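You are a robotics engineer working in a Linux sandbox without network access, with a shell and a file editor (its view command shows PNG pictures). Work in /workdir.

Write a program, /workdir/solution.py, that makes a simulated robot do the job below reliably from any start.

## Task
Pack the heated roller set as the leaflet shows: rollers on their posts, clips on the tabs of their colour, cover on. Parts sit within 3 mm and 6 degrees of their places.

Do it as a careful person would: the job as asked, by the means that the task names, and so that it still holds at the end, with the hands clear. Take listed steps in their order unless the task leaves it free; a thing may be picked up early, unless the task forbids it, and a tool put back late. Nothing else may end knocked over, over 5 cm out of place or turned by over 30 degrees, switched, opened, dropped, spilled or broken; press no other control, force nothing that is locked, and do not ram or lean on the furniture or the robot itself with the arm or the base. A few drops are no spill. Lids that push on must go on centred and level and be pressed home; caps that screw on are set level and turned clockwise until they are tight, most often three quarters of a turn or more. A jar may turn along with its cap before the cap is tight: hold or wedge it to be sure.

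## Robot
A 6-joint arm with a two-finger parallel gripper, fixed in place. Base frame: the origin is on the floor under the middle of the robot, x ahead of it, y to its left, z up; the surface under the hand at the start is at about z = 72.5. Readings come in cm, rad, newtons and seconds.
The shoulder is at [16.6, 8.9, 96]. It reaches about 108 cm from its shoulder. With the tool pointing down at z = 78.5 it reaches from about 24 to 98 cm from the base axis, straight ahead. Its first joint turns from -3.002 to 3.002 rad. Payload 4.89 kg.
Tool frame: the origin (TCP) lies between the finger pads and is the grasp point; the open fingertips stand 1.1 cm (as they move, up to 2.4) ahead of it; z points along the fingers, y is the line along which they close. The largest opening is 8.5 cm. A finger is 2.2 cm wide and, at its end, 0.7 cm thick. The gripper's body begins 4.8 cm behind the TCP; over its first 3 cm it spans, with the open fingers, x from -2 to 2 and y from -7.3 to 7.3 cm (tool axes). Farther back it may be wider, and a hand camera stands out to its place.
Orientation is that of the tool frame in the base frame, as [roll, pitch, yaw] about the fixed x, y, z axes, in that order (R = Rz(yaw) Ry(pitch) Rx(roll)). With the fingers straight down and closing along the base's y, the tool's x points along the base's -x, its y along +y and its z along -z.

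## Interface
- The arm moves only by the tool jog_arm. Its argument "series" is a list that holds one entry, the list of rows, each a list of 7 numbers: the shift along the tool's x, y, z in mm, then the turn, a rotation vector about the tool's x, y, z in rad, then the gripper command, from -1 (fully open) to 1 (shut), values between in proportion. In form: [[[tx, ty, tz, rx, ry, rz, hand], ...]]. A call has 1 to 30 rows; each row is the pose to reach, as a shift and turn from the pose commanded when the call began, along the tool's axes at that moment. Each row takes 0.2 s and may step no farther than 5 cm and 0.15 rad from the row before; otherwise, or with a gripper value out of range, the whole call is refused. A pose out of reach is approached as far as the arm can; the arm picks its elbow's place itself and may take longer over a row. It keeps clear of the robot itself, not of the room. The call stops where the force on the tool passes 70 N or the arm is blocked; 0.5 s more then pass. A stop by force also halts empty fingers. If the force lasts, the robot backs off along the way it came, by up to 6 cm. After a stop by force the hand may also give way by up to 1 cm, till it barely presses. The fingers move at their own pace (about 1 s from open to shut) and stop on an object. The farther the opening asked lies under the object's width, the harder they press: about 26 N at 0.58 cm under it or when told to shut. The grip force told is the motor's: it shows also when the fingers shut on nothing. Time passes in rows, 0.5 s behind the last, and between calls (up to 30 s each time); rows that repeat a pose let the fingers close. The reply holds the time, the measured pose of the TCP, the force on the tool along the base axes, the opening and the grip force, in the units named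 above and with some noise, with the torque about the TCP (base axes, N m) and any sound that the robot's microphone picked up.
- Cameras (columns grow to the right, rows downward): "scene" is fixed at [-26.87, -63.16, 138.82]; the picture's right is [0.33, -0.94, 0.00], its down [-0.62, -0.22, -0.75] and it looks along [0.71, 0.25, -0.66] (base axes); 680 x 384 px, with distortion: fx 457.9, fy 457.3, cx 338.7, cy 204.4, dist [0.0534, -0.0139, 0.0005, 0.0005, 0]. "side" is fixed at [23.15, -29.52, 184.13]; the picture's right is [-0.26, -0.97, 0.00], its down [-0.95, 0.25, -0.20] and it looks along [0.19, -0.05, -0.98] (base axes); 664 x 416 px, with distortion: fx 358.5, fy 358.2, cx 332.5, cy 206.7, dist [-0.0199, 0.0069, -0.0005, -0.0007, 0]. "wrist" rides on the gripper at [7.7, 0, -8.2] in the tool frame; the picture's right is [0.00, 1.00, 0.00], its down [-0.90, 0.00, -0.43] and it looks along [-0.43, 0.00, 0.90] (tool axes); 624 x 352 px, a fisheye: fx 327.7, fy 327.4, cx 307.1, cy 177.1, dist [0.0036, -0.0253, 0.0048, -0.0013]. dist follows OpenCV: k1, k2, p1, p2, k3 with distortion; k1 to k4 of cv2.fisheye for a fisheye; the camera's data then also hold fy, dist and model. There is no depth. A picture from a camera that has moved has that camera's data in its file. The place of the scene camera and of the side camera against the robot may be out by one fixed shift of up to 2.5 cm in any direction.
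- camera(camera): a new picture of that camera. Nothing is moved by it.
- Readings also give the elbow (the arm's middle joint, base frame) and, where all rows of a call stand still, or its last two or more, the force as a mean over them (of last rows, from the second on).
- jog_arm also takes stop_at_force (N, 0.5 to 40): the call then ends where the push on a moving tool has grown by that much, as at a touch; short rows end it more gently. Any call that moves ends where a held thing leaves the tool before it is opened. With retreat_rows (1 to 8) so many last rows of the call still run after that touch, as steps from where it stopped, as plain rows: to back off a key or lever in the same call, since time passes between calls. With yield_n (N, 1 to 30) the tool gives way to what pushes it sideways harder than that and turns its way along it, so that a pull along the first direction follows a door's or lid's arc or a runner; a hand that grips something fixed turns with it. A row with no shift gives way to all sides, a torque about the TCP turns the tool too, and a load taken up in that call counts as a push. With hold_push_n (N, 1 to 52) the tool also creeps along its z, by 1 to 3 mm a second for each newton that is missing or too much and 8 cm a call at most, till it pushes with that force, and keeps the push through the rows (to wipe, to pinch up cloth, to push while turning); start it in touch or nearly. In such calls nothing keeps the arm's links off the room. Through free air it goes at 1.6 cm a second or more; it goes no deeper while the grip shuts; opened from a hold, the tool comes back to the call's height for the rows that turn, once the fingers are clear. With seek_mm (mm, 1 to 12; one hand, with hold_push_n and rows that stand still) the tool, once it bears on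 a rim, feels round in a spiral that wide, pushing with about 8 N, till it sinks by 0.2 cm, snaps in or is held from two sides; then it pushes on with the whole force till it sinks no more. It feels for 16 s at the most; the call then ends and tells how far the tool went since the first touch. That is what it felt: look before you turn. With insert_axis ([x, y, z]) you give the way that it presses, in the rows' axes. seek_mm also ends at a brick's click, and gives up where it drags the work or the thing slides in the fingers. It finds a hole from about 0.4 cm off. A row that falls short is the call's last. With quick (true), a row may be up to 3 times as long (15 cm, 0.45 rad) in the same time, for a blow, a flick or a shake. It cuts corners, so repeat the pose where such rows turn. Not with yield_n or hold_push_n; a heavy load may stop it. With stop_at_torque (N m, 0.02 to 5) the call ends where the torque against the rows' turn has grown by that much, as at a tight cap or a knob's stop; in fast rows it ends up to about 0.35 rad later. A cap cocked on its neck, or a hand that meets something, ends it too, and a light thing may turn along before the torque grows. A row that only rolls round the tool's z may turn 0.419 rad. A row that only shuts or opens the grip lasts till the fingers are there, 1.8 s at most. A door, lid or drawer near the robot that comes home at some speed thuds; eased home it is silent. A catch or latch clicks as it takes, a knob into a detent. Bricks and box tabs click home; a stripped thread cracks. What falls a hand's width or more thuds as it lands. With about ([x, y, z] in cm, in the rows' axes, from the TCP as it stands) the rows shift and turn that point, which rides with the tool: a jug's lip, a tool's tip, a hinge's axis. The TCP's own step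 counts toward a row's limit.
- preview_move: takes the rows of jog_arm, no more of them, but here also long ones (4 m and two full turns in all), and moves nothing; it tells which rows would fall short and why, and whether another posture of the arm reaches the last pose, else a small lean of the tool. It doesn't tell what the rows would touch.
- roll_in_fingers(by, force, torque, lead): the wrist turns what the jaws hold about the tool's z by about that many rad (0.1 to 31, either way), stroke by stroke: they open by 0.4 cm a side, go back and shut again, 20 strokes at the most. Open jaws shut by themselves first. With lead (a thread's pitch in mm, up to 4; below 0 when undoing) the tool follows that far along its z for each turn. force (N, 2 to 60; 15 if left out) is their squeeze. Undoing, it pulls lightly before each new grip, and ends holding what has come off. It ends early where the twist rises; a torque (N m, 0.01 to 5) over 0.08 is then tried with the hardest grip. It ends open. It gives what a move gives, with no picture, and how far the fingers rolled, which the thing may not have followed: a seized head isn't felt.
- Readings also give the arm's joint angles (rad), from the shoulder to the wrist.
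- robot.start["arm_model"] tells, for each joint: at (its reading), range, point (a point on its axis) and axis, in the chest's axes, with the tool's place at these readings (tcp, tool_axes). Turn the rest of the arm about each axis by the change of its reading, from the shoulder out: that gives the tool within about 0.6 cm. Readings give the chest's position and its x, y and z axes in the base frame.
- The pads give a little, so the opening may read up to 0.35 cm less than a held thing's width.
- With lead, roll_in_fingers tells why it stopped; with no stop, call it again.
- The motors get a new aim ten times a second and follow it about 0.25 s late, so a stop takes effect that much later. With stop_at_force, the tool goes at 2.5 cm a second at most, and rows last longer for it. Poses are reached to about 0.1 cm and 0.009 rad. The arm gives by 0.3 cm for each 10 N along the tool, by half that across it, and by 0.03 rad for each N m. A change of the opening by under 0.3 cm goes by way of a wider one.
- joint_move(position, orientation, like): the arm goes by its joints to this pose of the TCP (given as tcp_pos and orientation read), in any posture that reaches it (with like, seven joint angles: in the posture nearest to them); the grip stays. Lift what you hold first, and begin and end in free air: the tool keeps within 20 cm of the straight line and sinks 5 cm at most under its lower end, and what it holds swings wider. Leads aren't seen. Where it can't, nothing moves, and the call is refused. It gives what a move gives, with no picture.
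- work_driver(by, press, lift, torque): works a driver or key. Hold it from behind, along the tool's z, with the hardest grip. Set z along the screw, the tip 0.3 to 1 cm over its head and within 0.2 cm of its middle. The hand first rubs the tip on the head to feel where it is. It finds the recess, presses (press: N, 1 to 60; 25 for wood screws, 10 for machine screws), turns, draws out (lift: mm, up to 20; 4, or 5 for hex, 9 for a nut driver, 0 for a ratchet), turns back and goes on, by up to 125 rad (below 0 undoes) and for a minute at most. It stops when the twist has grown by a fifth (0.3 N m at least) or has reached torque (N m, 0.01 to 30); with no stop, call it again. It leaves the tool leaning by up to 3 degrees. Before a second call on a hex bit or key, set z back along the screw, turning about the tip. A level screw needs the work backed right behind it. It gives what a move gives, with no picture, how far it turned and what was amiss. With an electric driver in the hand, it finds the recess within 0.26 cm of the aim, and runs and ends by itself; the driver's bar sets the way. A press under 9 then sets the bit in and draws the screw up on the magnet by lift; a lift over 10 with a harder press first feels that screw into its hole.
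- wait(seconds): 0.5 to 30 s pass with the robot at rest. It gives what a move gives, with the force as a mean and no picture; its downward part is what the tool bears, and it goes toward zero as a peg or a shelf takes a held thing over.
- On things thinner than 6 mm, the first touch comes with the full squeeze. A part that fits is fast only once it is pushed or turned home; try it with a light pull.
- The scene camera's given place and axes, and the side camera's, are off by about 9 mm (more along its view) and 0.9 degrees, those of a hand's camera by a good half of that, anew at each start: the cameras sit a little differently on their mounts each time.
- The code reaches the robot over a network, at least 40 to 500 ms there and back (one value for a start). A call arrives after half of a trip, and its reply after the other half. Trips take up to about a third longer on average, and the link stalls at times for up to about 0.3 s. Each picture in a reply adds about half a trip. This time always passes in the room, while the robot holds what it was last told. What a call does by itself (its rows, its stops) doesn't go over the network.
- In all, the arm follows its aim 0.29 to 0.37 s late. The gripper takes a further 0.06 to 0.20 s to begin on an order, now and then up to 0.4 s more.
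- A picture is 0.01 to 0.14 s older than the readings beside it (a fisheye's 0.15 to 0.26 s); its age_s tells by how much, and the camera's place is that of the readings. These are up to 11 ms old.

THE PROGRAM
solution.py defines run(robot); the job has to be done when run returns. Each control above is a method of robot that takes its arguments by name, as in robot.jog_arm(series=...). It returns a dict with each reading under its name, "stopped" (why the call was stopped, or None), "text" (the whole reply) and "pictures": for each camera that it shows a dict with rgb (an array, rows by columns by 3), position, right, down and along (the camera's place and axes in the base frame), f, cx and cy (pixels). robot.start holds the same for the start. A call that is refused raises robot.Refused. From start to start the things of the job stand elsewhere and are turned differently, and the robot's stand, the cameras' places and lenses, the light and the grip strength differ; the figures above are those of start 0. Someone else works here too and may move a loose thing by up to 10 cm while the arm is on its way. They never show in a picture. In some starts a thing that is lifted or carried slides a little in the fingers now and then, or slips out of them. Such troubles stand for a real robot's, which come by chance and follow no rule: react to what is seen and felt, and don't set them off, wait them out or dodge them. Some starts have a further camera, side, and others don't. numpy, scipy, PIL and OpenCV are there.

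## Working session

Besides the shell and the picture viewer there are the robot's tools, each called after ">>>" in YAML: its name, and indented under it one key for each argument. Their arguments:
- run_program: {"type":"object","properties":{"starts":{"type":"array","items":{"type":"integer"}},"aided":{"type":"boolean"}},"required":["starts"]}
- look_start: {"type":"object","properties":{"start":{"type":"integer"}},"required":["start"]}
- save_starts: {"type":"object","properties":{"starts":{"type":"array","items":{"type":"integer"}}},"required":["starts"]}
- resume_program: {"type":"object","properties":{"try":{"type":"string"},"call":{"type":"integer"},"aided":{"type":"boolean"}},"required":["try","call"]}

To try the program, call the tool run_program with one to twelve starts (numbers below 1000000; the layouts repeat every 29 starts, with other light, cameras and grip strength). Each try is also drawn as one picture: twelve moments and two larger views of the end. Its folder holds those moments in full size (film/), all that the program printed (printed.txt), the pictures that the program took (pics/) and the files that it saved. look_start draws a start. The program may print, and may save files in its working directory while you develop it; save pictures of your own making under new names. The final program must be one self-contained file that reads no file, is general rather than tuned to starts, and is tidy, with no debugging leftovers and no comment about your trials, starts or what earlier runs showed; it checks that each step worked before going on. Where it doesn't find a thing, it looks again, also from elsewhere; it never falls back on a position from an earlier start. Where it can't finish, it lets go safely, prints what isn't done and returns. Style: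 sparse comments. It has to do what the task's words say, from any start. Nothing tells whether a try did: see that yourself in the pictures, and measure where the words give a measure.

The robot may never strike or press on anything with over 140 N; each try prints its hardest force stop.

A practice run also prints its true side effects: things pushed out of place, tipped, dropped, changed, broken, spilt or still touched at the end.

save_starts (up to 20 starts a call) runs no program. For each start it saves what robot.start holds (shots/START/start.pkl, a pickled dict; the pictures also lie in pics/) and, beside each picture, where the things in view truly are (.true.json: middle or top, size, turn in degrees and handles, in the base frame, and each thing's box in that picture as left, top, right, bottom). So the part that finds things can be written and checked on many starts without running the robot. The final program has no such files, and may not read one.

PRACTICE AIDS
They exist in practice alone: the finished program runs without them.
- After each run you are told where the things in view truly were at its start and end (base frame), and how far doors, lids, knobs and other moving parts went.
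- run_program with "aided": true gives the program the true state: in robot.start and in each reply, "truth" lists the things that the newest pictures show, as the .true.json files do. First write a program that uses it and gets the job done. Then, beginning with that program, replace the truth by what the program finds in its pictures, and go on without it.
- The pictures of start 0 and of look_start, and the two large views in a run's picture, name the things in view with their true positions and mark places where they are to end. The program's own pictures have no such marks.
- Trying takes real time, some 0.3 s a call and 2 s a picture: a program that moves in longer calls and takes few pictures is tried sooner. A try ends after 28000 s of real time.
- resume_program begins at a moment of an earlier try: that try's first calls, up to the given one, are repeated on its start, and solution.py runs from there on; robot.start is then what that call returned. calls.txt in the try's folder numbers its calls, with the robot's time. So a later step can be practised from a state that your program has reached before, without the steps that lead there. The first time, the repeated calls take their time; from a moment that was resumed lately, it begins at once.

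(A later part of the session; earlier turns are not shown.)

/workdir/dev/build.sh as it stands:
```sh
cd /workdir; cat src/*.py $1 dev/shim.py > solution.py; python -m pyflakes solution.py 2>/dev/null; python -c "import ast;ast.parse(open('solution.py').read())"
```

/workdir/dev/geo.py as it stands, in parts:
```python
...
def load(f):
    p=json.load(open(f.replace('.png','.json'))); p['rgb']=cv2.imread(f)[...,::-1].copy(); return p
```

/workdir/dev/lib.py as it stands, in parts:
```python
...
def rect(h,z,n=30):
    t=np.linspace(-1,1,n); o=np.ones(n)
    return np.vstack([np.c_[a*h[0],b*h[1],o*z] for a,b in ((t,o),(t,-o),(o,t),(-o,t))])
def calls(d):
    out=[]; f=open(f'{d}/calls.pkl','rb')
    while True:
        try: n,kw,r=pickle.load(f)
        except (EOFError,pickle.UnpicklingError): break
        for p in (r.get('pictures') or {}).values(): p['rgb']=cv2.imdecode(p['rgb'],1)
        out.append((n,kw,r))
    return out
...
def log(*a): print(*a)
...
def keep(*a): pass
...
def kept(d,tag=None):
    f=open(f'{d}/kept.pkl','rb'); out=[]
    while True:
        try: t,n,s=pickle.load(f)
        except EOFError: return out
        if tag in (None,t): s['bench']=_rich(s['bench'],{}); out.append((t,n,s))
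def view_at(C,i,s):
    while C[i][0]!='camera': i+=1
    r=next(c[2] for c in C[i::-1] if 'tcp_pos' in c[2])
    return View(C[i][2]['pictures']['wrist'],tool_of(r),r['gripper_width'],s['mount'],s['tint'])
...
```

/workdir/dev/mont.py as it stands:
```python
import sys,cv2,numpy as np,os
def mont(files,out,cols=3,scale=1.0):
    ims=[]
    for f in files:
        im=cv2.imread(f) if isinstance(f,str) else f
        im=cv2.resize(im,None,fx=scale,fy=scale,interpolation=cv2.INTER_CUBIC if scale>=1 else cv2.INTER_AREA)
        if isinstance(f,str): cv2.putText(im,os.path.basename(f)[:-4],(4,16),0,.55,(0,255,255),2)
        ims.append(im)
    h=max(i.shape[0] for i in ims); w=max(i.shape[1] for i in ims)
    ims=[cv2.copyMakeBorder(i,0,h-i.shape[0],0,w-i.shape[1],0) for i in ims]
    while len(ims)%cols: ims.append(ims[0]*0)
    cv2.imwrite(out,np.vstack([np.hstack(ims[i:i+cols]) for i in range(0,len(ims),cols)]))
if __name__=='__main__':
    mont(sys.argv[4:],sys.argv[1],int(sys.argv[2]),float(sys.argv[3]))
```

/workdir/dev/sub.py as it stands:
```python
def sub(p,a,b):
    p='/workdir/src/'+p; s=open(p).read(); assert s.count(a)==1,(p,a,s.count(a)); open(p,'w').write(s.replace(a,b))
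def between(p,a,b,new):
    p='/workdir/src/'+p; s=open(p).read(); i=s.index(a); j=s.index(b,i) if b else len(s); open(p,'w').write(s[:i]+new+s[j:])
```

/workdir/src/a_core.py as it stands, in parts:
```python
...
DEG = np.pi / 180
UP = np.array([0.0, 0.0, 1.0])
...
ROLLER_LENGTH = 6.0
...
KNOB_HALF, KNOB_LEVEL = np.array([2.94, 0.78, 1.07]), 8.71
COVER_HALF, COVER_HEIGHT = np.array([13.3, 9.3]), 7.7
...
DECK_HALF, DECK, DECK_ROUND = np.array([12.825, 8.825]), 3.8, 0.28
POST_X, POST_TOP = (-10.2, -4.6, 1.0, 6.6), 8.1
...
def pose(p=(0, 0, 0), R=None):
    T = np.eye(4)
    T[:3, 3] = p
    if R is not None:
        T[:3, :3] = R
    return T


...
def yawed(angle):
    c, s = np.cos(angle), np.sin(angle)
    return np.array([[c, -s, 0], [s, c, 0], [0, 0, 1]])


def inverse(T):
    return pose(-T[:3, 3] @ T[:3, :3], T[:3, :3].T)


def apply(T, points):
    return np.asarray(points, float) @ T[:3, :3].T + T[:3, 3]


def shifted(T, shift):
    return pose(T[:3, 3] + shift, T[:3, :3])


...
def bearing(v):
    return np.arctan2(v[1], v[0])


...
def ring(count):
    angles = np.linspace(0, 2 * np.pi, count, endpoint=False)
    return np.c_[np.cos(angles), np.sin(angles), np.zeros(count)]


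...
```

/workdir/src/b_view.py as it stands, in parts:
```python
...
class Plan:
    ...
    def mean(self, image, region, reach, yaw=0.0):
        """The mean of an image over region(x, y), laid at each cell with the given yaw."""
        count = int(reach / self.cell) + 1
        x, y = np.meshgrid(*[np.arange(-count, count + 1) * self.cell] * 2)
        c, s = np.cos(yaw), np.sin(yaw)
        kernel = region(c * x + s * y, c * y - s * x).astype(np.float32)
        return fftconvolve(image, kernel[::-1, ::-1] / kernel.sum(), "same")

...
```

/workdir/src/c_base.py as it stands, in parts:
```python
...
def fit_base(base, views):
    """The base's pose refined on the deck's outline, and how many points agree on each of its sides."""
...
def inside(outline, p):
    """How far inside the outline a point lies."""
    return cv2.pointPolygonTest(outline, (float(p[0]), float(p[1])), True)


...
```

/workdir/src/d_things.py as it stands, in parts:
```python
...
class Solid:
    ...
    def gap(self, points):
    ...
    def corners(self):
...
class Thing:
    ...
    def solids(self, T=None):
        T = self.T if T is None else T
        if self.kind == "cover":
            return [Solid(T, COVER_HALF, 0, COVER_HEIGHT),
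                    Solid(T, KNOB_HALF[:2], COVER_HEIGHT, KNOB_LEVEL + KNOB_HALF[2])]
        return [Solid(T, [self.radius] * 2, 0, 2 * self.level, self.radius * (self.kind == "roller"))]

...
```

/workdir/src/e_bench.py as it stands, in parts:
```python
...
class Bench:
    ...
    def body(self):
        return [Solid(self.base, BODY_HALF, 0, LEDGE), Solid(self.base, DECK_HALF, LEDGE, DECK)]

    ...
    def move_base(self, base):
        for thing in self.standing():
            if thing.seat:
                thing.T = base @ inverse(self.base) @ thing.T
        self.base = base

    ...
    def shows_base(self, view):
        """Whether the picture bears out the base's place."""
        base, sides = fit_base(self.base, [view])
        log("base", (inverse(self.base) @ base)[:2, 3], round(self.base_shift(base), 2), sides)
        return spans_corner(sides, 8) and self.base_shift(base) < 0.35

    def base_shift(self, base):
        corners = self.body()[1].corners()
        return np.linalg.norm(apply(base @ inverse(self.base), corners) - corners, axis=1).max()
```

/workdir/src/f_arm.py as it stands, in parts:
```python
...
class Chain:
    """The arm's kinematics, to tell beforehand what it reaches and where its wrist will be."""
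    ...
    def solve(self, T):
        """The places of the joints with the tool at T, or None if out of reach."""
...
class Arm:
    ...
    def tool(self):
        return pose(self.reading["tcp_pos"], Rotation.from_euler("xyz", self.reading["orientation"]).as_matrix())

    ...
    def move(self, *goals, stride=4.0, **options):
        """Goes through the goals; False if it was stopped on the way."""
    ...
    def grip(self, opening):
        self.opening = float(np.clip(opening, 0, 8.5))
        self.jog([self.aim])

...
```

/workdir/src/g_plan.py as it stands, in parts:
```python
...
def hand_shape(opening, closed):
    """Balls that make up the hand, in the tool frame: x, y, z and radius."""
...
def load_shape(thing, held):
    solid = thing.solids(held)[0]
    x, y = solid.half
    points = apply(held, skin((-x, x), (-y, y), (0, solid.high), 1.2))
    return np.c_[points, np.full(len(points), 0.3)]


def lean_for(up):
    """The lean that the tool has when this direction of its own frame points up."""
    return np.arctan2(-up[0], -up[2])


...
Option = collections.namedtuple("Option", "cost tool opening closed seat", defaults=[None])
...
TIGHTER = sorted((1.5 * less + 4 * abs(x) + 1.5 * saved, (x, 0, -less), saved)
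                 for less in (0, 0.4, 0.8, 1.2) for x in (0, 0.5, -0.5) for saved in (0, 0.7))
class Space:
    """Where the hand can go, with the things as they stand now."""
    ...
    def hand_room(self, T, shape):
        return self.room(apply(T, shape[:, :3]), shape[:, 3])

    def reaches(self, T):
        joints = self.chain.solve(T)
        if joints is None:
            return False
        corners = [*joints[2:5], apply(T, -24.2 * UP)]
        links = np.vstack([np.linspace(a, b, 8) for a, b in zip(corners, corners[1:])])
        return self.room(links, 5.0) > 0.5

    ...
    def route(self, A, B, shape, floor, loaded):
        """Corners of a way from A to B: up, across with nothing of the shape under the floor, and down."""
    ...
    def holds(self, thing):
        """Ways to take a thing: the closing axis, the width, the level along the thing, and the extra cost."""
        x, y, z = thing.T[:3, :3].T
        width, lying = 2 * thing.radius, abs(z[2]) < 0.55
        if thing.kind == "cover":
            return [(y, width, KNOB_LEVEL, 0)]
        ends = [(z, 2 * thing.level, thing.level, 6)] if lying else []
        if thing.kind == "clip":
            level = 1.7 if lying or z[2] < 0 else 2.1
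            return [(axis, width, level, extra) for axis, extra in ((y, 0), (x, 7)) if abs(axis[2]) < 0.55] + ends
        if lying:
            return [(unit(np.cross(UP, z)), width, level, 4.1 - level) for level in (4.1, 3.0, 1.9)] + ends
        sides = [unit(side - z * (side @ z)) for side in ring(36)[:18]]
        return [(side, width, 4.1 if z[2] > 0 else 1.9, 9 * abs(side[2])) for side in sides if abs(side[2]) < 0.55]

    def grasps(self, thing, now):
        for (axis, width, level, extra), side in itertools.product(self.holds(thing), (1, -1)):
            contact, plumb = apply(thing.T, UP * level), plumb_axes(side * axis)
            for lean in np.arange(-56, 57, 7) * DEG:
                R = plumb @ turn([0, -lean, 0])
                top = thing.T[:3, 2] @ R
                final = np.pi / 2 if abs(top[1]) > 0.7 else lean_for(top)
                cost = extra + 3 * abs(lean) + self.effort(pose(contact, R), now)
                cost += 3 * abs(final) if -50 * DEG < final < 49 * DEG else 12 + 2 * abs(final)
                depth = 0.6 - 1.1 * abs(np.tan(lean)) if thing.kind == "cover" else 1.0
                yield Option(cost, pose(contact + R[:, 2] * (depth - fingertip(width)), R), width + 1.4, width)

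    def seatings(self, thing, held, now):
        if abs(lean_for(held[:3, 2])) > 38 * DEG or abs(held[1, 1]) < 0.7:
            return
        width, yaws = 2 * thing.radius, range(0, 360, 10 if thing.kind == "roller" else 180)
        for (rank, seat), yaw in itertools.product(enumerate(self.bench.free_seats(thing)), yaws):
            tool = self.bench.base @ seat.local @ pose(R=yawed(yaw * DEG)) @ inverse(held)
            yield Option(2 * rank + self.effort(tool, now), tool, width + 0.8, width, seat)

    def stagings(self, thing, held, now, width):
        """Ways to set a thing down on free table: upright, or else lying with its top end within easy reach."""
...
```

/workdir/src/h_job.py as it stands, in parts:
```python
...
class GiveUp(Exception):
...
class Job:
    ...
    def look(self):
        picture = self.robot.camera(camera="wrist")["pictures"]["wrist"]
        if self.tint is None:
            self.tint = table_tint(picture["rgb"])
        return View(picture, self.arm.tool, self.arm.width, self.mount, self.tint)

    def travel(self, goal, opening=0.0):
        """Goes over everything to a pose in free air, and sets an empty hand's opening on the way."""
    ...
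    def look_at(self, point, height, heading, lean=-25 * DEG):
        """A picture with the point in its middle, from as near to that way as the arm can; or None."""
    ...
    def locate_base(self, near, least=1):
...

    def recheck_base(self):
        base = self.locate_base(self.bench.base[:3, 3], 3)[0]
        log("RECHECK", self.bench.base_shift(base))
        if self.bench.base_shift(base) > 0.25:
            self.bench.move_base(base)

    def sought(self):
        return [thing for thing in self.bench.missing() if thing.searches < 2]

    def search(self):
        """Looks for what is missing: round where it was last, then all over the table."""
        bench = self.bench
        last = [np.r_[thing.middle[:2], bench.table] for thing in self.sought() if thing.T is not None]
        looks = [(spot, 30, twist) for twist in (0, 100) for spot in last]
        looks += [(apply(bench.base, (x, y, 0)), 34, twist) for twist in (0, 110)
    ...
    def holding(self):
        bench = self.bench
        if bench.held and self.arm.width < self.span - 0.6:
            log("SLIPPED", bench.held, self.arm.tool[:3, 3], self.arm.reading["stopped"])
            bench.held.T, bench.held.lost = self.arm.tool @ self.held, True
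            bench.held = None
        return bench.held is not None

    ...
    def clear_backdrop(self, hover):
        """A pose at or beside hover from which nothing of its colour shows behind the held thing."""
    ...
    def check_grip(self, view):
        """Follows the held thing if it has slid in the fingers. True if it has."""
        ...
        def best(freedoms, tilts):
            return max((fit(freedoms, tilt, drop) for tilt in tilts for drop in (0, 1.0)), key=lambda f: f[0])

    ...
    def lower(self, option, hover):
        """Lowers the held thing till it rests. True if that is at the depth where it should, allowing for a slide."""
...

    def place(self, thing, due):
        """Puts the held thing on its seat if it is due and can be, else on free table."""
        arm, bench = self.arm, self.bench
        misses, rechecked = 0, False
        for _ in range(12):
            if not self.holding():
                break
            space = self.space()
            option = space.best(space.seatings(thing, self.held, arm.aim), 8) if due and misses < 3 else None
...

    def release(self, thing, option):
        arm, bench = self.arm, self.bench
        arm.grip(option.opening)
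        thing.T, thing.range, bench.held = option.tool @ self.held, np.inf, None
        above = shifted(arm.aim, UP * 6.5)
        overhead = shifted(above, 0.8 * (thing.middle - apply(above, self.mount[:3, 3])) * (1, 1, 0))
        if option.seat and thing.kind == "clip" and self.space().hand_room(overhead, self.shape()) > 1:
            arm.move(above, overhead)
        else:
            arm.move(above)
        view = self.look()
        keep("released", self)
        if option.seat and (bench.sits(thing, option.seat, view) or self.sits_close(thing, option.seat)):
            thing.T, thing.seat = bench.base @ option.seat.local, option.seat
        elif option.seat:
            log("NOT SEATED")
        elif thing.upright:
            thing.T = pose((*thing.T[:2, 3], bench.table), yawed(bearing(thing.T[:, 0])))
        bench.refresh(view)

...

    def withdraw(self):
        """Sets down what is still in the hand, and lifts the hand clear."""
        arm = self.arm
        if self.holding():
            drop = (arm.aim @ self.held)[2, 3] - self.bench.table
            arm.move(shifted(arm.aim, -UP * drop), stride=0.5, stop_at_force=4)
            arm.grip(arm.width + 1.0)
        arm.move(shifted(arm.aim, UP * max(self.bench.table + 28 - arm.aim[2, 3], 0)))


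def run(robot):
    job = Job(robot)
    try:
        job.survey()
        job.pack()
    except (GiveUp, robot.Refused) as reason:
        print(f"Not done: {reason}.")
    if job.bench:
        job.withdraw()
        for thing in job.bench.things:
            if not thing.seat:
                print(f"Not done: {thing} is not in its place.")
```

View /workdir/runs/013_start49/film.png

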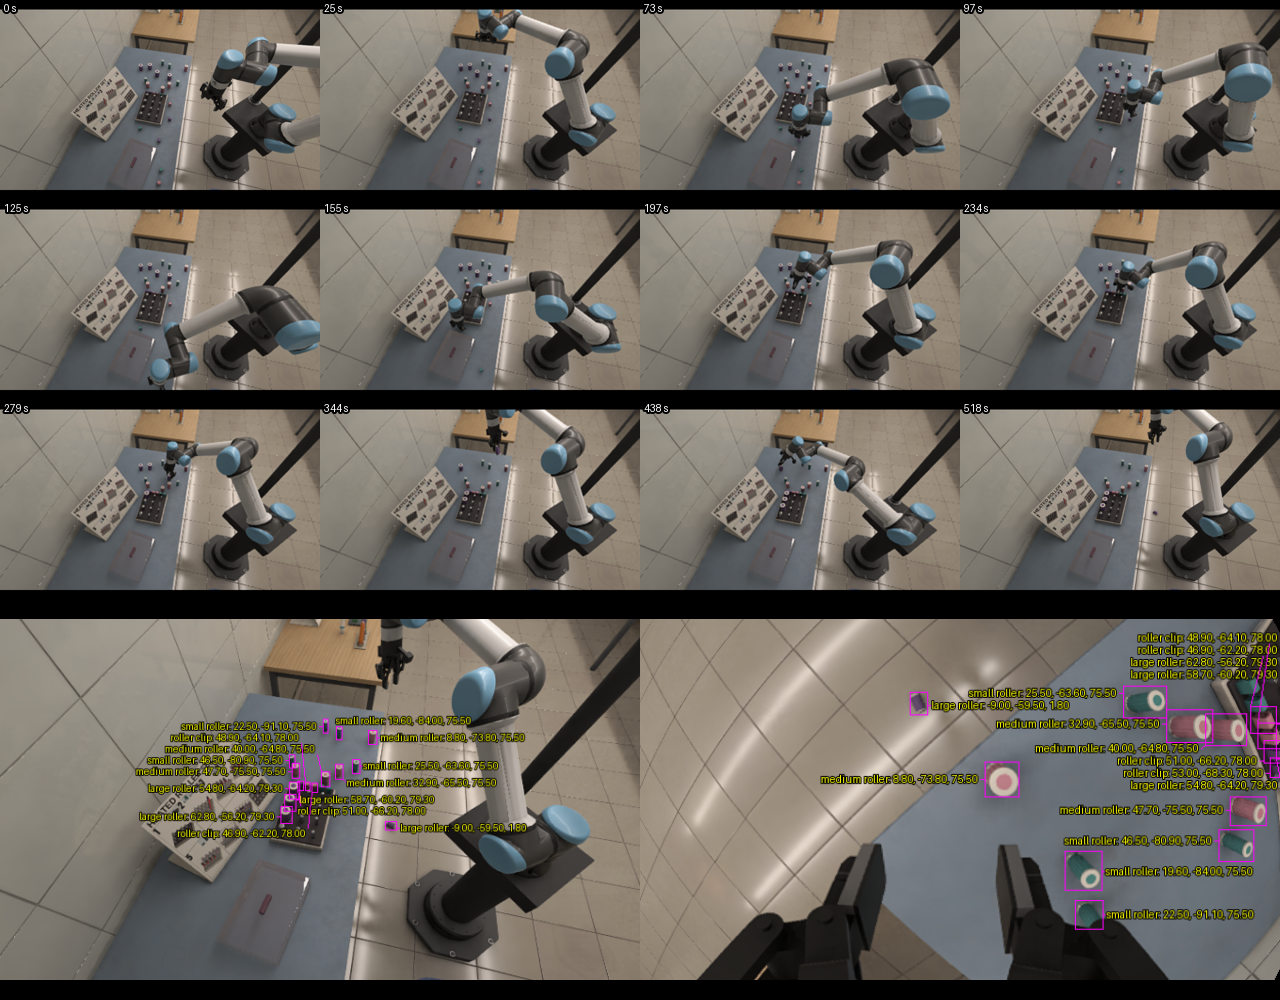

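```bash
cd /workdir/dev; cat > t27.py <<'E'
from lib import *
d='../runs/013_start48'; C=calls(d)[:1]; ch=Chain(C[0][2]); _,n,s=kept(d,'blocked')[0]; B=s['bench']; th=B.things[-1]
print(th.T[:3,3],bearing(th.T[:,0])/DEG,B.outline)
sp=Space(B,ch,[th]); names=['body','deck','leaflet','wall','wall','wall']
for o in sorted(sp.grasps(th,s['aim']),key=lambda o:o.cost)[:16]:
    sh=hand_shape(round(o.opening,1),round(o.closed,1)); P=apply(o.tool,sh[:,:3])
    g=[(x.gap(P)-sh[:,3]).min() for x in sp.solids]; k=int(np.argmin(g))
    print(round(o.cost,1),o.tool[:3,2],o.tool[:3,0],'room',round(sp.hand_room(o.tool,sh),1),names[k] if k<6 else k,[(ch.solve(shifted(o.tool,UP*r)) is not None,sp.reaches(shifted(o.tool,UP*r))) for r in (0,13)])
E
python t27.py; cat > t28.py <<'E'
from lib import *
import lib; lib.log=lambda *a:None
R=[]
for d in sorted(glob.glob('../runs/013_*'))[:6]:
    C=calls(d)
    for _,n,s in kept(d,'released'):
        B=s['bench']; v=view_at(C,n,s)
        if np.linalg.norm(v.p[:2]-B.base[:2,3])>22: continue
        b,sides=fit_base(B.base,[v]); R.append((min(sides[:2]+sides[2:]),max(sides),B.base_shift(b)))
R=np.array(R); print(len(R),np.percentile(R,(5,10,25,50,75,90,95),axis=0).T, ((R[:,0]>=8)&(R[:,2]<.35)).mean())
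E
python t28.py; sed -n '/^ 8[0-9] /,/^ 9[3-9] /p' ../runs/013_start62/log.txt | cut -c1-140 | tail -12; grep RECHECK ../runs/013_*/log.txt
```

```text
[99.39  3.22 72.52] 76.87042665955485 [[  2.59 -39.05]
 [ 52.09 -88.55]
 [147.59   6.95]
 [ 98.09  56.45]]
0.4 [ 0.  0. -1.] [-0.23 -0.97  0.  ] room 3.0 leaflet [(False, False), (False, False)]
0.6 [ 0.  0. -1.] [0.23 0.97 0.  ] room 3.0 14 [(False, False), (False, False)]
1.2 [-0.03 -0.12 -0.99] [-0.23 -0.97  0.12] room 3.0 leaflet [(False, False), (False, False)]
1.2 [ 0.03  0.12 -0.99] [-0.23 -0.97 -0.12] room 3.0 leaflet [(False, False), (False, False)]
1.3 [ 0.03  0.12 -0.99] [0.23 0.97 0.12] room 3.0 14 [(False, False), (False, False)]
1.3 [-0.03 -0.12 -0.99] [ 0.23  0.97 -0.12] room 3.0 14 [(False, False), (False, False)]
1.9 [-0.05 -0.24 -0.97] [-0.22 -0.94  0.24] room 3.0 14 [(False, False), (False, False)]
1.9 [ 0.05  0.24 -0.97] [-0.22 -0.94 -0.24] room 3.0 leaflet [(False, False), (False, False)]
2.0 [ 0.05  0.24 -0.97] [0.22 0.94 0.24] room 3.0 14 [(False, False), (False, False)]
2.0 [-0.05 -0.24 -0.97] [ 0.22  0.94 -0.24] room 3.0 14 [(False, False), (False, False)]
2.6 [-0.08 -0.35 -0.93] [-0.21 -0.91  0.36] room 3.0 14 [(False, False), (False, False)]
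2.7 [ 0.08  0.35 -0.93] [-0.21 -0.91 -0.36] room 3.0 leaflet [(False, False), (False, False)]
2.7 [ 0.08  0.35 -0.93] [0.21 0.91 0.36] room 3.0 leaflet [(False, False), (False, False)]
2.8 [-0.08 -0.35 -0.93] [ 0.21  0.91 -0.36] room 3.0 14 [(False, False), (False, False)]
3.3 [-0.11 -0.46 -0.88] [-0.2  -0.86  0.47] room 3.0 body [(False, False), (False, False)]
3.4 [ 0.11  0.46 -0.88] [-0.2  -0.86 -0.47] room 3.0 leaflet [(True, True), (False, False)]
103 [[10.1  15.   20.   25.   35.   39.   43.9 ]
 [21.   23.   28.5  38.   51.   55.   59.  ]
 [ 0.01  0.02  0.04  0.06  0.07  0.09  0.1 ]] 0.9611650485436893
 81  204  301 examine a teal clip 1.013 [ 69.52 -20.13  72.57] [0. 0. 1.] 1
 81  204  302 grasp a teal clip 5.9 [ 68.62 -19.89  77.09] [ 0.35 -0.09 -0.93] 3.2
 83  210  306 closed 1.81 [-0.06  0.01  0.09]
 83  210  306 place a teal clip True 1.1 [ 38.52 -39.69  80.96] [ 0.25 -0.25 -0.93]
 85  214  313 grip a teal clip 0.845 0.845 [ 0.   -0.   -0.01] [0. 0. 0.]
 85  214  313 base [-0.   -0.07] 0.08 [16  8 28 59]
 86  220  320 lower 0.03 [ 0.07 -0.13] True [0.0, -0.1, 0.9] 1.81
 89  223  326 sits a teal clip False False 0.0 [-0. -0.] 0.0
 91  227  330 sits a teal clip True False 1.0 [ 0.26 -0.05] 0.6
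 91  227  330 NOT SEATED
 97  240  348 examine a teal clip 0.998 [ 39.36 -40.57  76.37] [0. 0. 1.] 3
../runs/013_start47/log.txt:202  471  703 RECHECK 0.05066540644311688
../runs/013_start49/log.txt:122  344  482 RECHECK 25.6564601267464
../runs/013_start49/log.txt:152  413  585 RECHECK 25.674997117645397
../runs/013_start66/log.txt:122  337  465 RECHECK 0.0699655151555809
```

```bash
cd /workdir/dev; python - <<'E'
from sub import *
p='g_plan.py'
sub(p,'''            return [(y, width, KNOB_LEVEL, 0)]
''','''            return [(y, width, KNOB_LEVEL, 0), (x, 2 * KNOB_HALF[0], KNOB_LEVEL, 5)]
''')
sub(p,'''            for lean in np.arange(-56, 57, 7) * DEG:
''','''            steps = 5 if thing.kind == "cover" else 8
            for lean in np.arange(-steps, steps + 1) * 7 * DEG:
''')
sub(p,'''    def seatings(self, thing, held, now):
        if abs(lean_for(held[:3, 2])) > 38 * DEG or abs(held[1, 1]) < 0.7:
            return
        width, yaws = 2 * thing.radius, range(0, 360, 10 if thing.kind == "roller" else 180)
''','''    def seatings(self, thing, held, now, width):
        if abs(lean_for(held[:3, 2])) > 38 * DEG or abs(held[1, 1]) < 0.7 and thing.kind != "cover":
            return
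        yaws = range(0, 360, 10 if thing.kind == "roller" else 180)
''')
p='h_job.py'
between(p,'    def recheck_base(','    def sought(','''    def recheck_base(self):
        """Looks down on the base, and follows it if it is not where it was."""
        bench = self.bench
        views = [self.look_at(apply(bench.base, (x, 0, 0)), self.HIGH, bearing(bench.base[:, 1])) for x in (8, -8)]
        views = [view for view in views if view]
        base, sides = fit_base(bench.base, views) if views else (None, [0] * 4)
        if sorted(sides)[1] < 20:
            base = self.locate_base(bench.base[:3, 3], 3)[0]
            base = min(base, base @ pose(R=yawed(np.pi)), key=bench.base_shift)
        log("RECHECK", bench.base_shift(base), sides)
        if bench.base_shift(base) > 0.25:
            bench.move_base(base)

''')
between(p,'    def place(','    def release(','''    def way_down(self, thing, due):
        """Where the held thing goes: on its seat if due, else on free table, else back where it came from."""
        space, now = self.space(), self.arm.aim
        seating = space.best(space.seatings(thing, self.held, now, self.span), 8) if due else None
        return (seating or space.best(space.stagings(thing, self.held, now, self.span), 8)
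                or Option(0, thing.T @ inverse(self.held), self.span + 1.0, self.span))

    def place(self, thing, due):
        arm, bench = self.arm, self.bench
        misses = 0
        for _ in range(12):
            if not self.holding():
                break
            option = self.way_down(thing, due and misses < 2)
            clear = 7.6 if not option.seat else POST_TOP + 1.3 if thing.kind == "clip" else DECK + ROLLER_LENGTH + 1.1
            bottom = thing.solids(option.tool @ self.held)[0].corners()[:, 2].min()
            hover = shifted(option.tool, UP * max(bench.table + clear - bottom, 3))
            log("place", thing, bool(option.seat), round(option.cost, 1), option.tool[:3, 3], option.tool[:3, 2])
            if not self.travel(self.clear_backdrop(hover) if option.seat else hover):
                misses += 1
            elif (option.seat or misses) and self.check_grip(self.look()):
                continue
            elif self.lower(option, hover) or misses > 3 and self.holding():
                self.release(thing, option)
            elif self.holding():
                misses += 1
                arm.move(hover)
        if self.holding():
            raise GiveUp(f"{thing} could not be put down")
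        if due and misses > 1 and not thing.lost:
            self.recheck_base()

''')
sub(p,'''        keep("released", self)
''','''        keep("released", self)
        if option.seat and thing.kind != "cover" and not bench.shows_base(view):
            self.recheck_base()
''')
between(p,'    def withdraw(','def run(','''    def withdraw(self):
        """Puts what is still in the hand back where it came from, and lifts the hand clear."""
        arm, bench = self.arm, self.bench
        if self.holding():
            home = bench.held.T @ inverse(self.held)
            if not self.travel(shifted(home, 8 * UP)):
                arm.move(shifted(arm.aim, 8 * UP), shifted(home, UP * (arm.aim[2, 3] + 8 - home[2, 3])), stop_at_force=9)
            arm.move(shifted(arm.aim, UP * (home[2, 3] - arm.aim[2, 3] - 0.4)), stride=0.5, stop_at_force=4)
            arm.grip(arm.width + 1.0)
        arm.move(shifted(arm.aim, UP * max(bench.table + 28 - arm.aim[2, 3], 0)))


''')
E
cd ..; sh dev/build.sh; cd dev; cat > t29.py <<'E'
from lib import *
import lib; lib.log=lambda *a:None
runs={}
for d in sorted(glob.glob('../runs/01[123]_*')): runs[int(d.split('start')[1])%29]=d
for L,d in sorted(runs.items()):
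    f=open(d+'/calls.pkl','rb'); S=pickle.load(f)[2]; ch=Chain(S); K=kept(d,'audit')
    if not K: continue
    s=K[0][2]; B=s['bench']; th=B.things[-1]; T0=th.T; out=[]
    for sh in [np.zeros(3)]+list(ring(6)*9):
        th.T=shifted(T0,sh); B.held=None
        cs=th.solids()[0].corners(); pts=apply(th.T,rect(COVER_HALF,1,8))
        if min(inside(B.outline,c) for c in cs)<0 or min(x.gap(pts).min() for x in B.body()+[B.leaflet])<0: out.append('.'); continue
        sp=Space(B,ch,[th]); g=sp.best(sp.grasps(th,s['aim']),13,TIGHTER)
        if g is None: out.append('X%.0f'%np.linalg.norm(th.T[:2,3])); continue
        held=inverse(g.tool)@th.T; B.held=th; sp=Space(B,ch); o=sp.best(sp.seatings(th,held,g.tool,g.closed),8)
        if o is None: out.append('S'); continue
        shape=np.vstack([hand_shape(round(g.closed,1),None),load_shape(th,held)])
        r=sp.route(g.tool,shifted(o.tool,UP*7.9),shape,B.table+7.2,True)
        out.append(('e' if g.closed>3 else 'n')+'%d'%round(lean_for(held[:3,2])/DEG)+('R' if r is None else ''))
    print(L,round(np.linalg.norm(T0[:2,3])),' '.join(out),flush=True)
E
time python t29.py
```

```text
1 84 n0 n0 n0 n0 . . .
2 96 n14 e28 n14 n0 . . .
3 92 n0 e14 n14 n0 n0 n0 e14
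4 90 n0 n14 n0 n0 n0 n0 n7
5 95 n7 n21 n7 n0 n0 . .
7 74 n0 n0 n0 n0 . . .
8 91 n0 n21 n0 n0 n0 . n14
9 81 n0 n0 n0 n0 . . n0
11 88 n0 n14 n0 n0 n0 n0 n7
12 86 n0 n7 n0 n0 n0 n0 n0
13 76 n0 n0 n0 n0 n0 . n0
14 92 n0 n28 n7 n0 n0 . n28
15 73 n0 n0 n0 n0 n0 . n0
16 88 n0 n14 n0 n0 . . .
17 88 n0 n7 n0 n0 . . n7
18 91 n0 . n0 n0 n0 . .
19 99 e14 e35 e28 n14 . n14 e21
21 68 n0 n0 n0 . . . n0
22 87 n0 . n0 n0 . . .
23 86 n0 n7 n0 n0 n0 n0 .
24 77 n0 n0 n0 n0 . . n0
25 93 n0 e21 n-21 n0 n0 n0 e14
26 74 n0 n0 n0 . n0 . n0
27 89 n0 n14 n0 n0 n0 n0 n7
28 85 n0 n0 n0 n0 n0 n0 .
real	0m50.480s
user	0m49.692s
sys	0m0.592s
```

```bash
cd /workdir/dev; python - <<'E'
from sub import *
sub('h_job.py','        elif thing.upright:\n','        elif thing.upright and thing.T[2, 3] < bench.table + 1.5:\n')
E
cd ..; sh dev/build.sh
```

```text
(no output)
```

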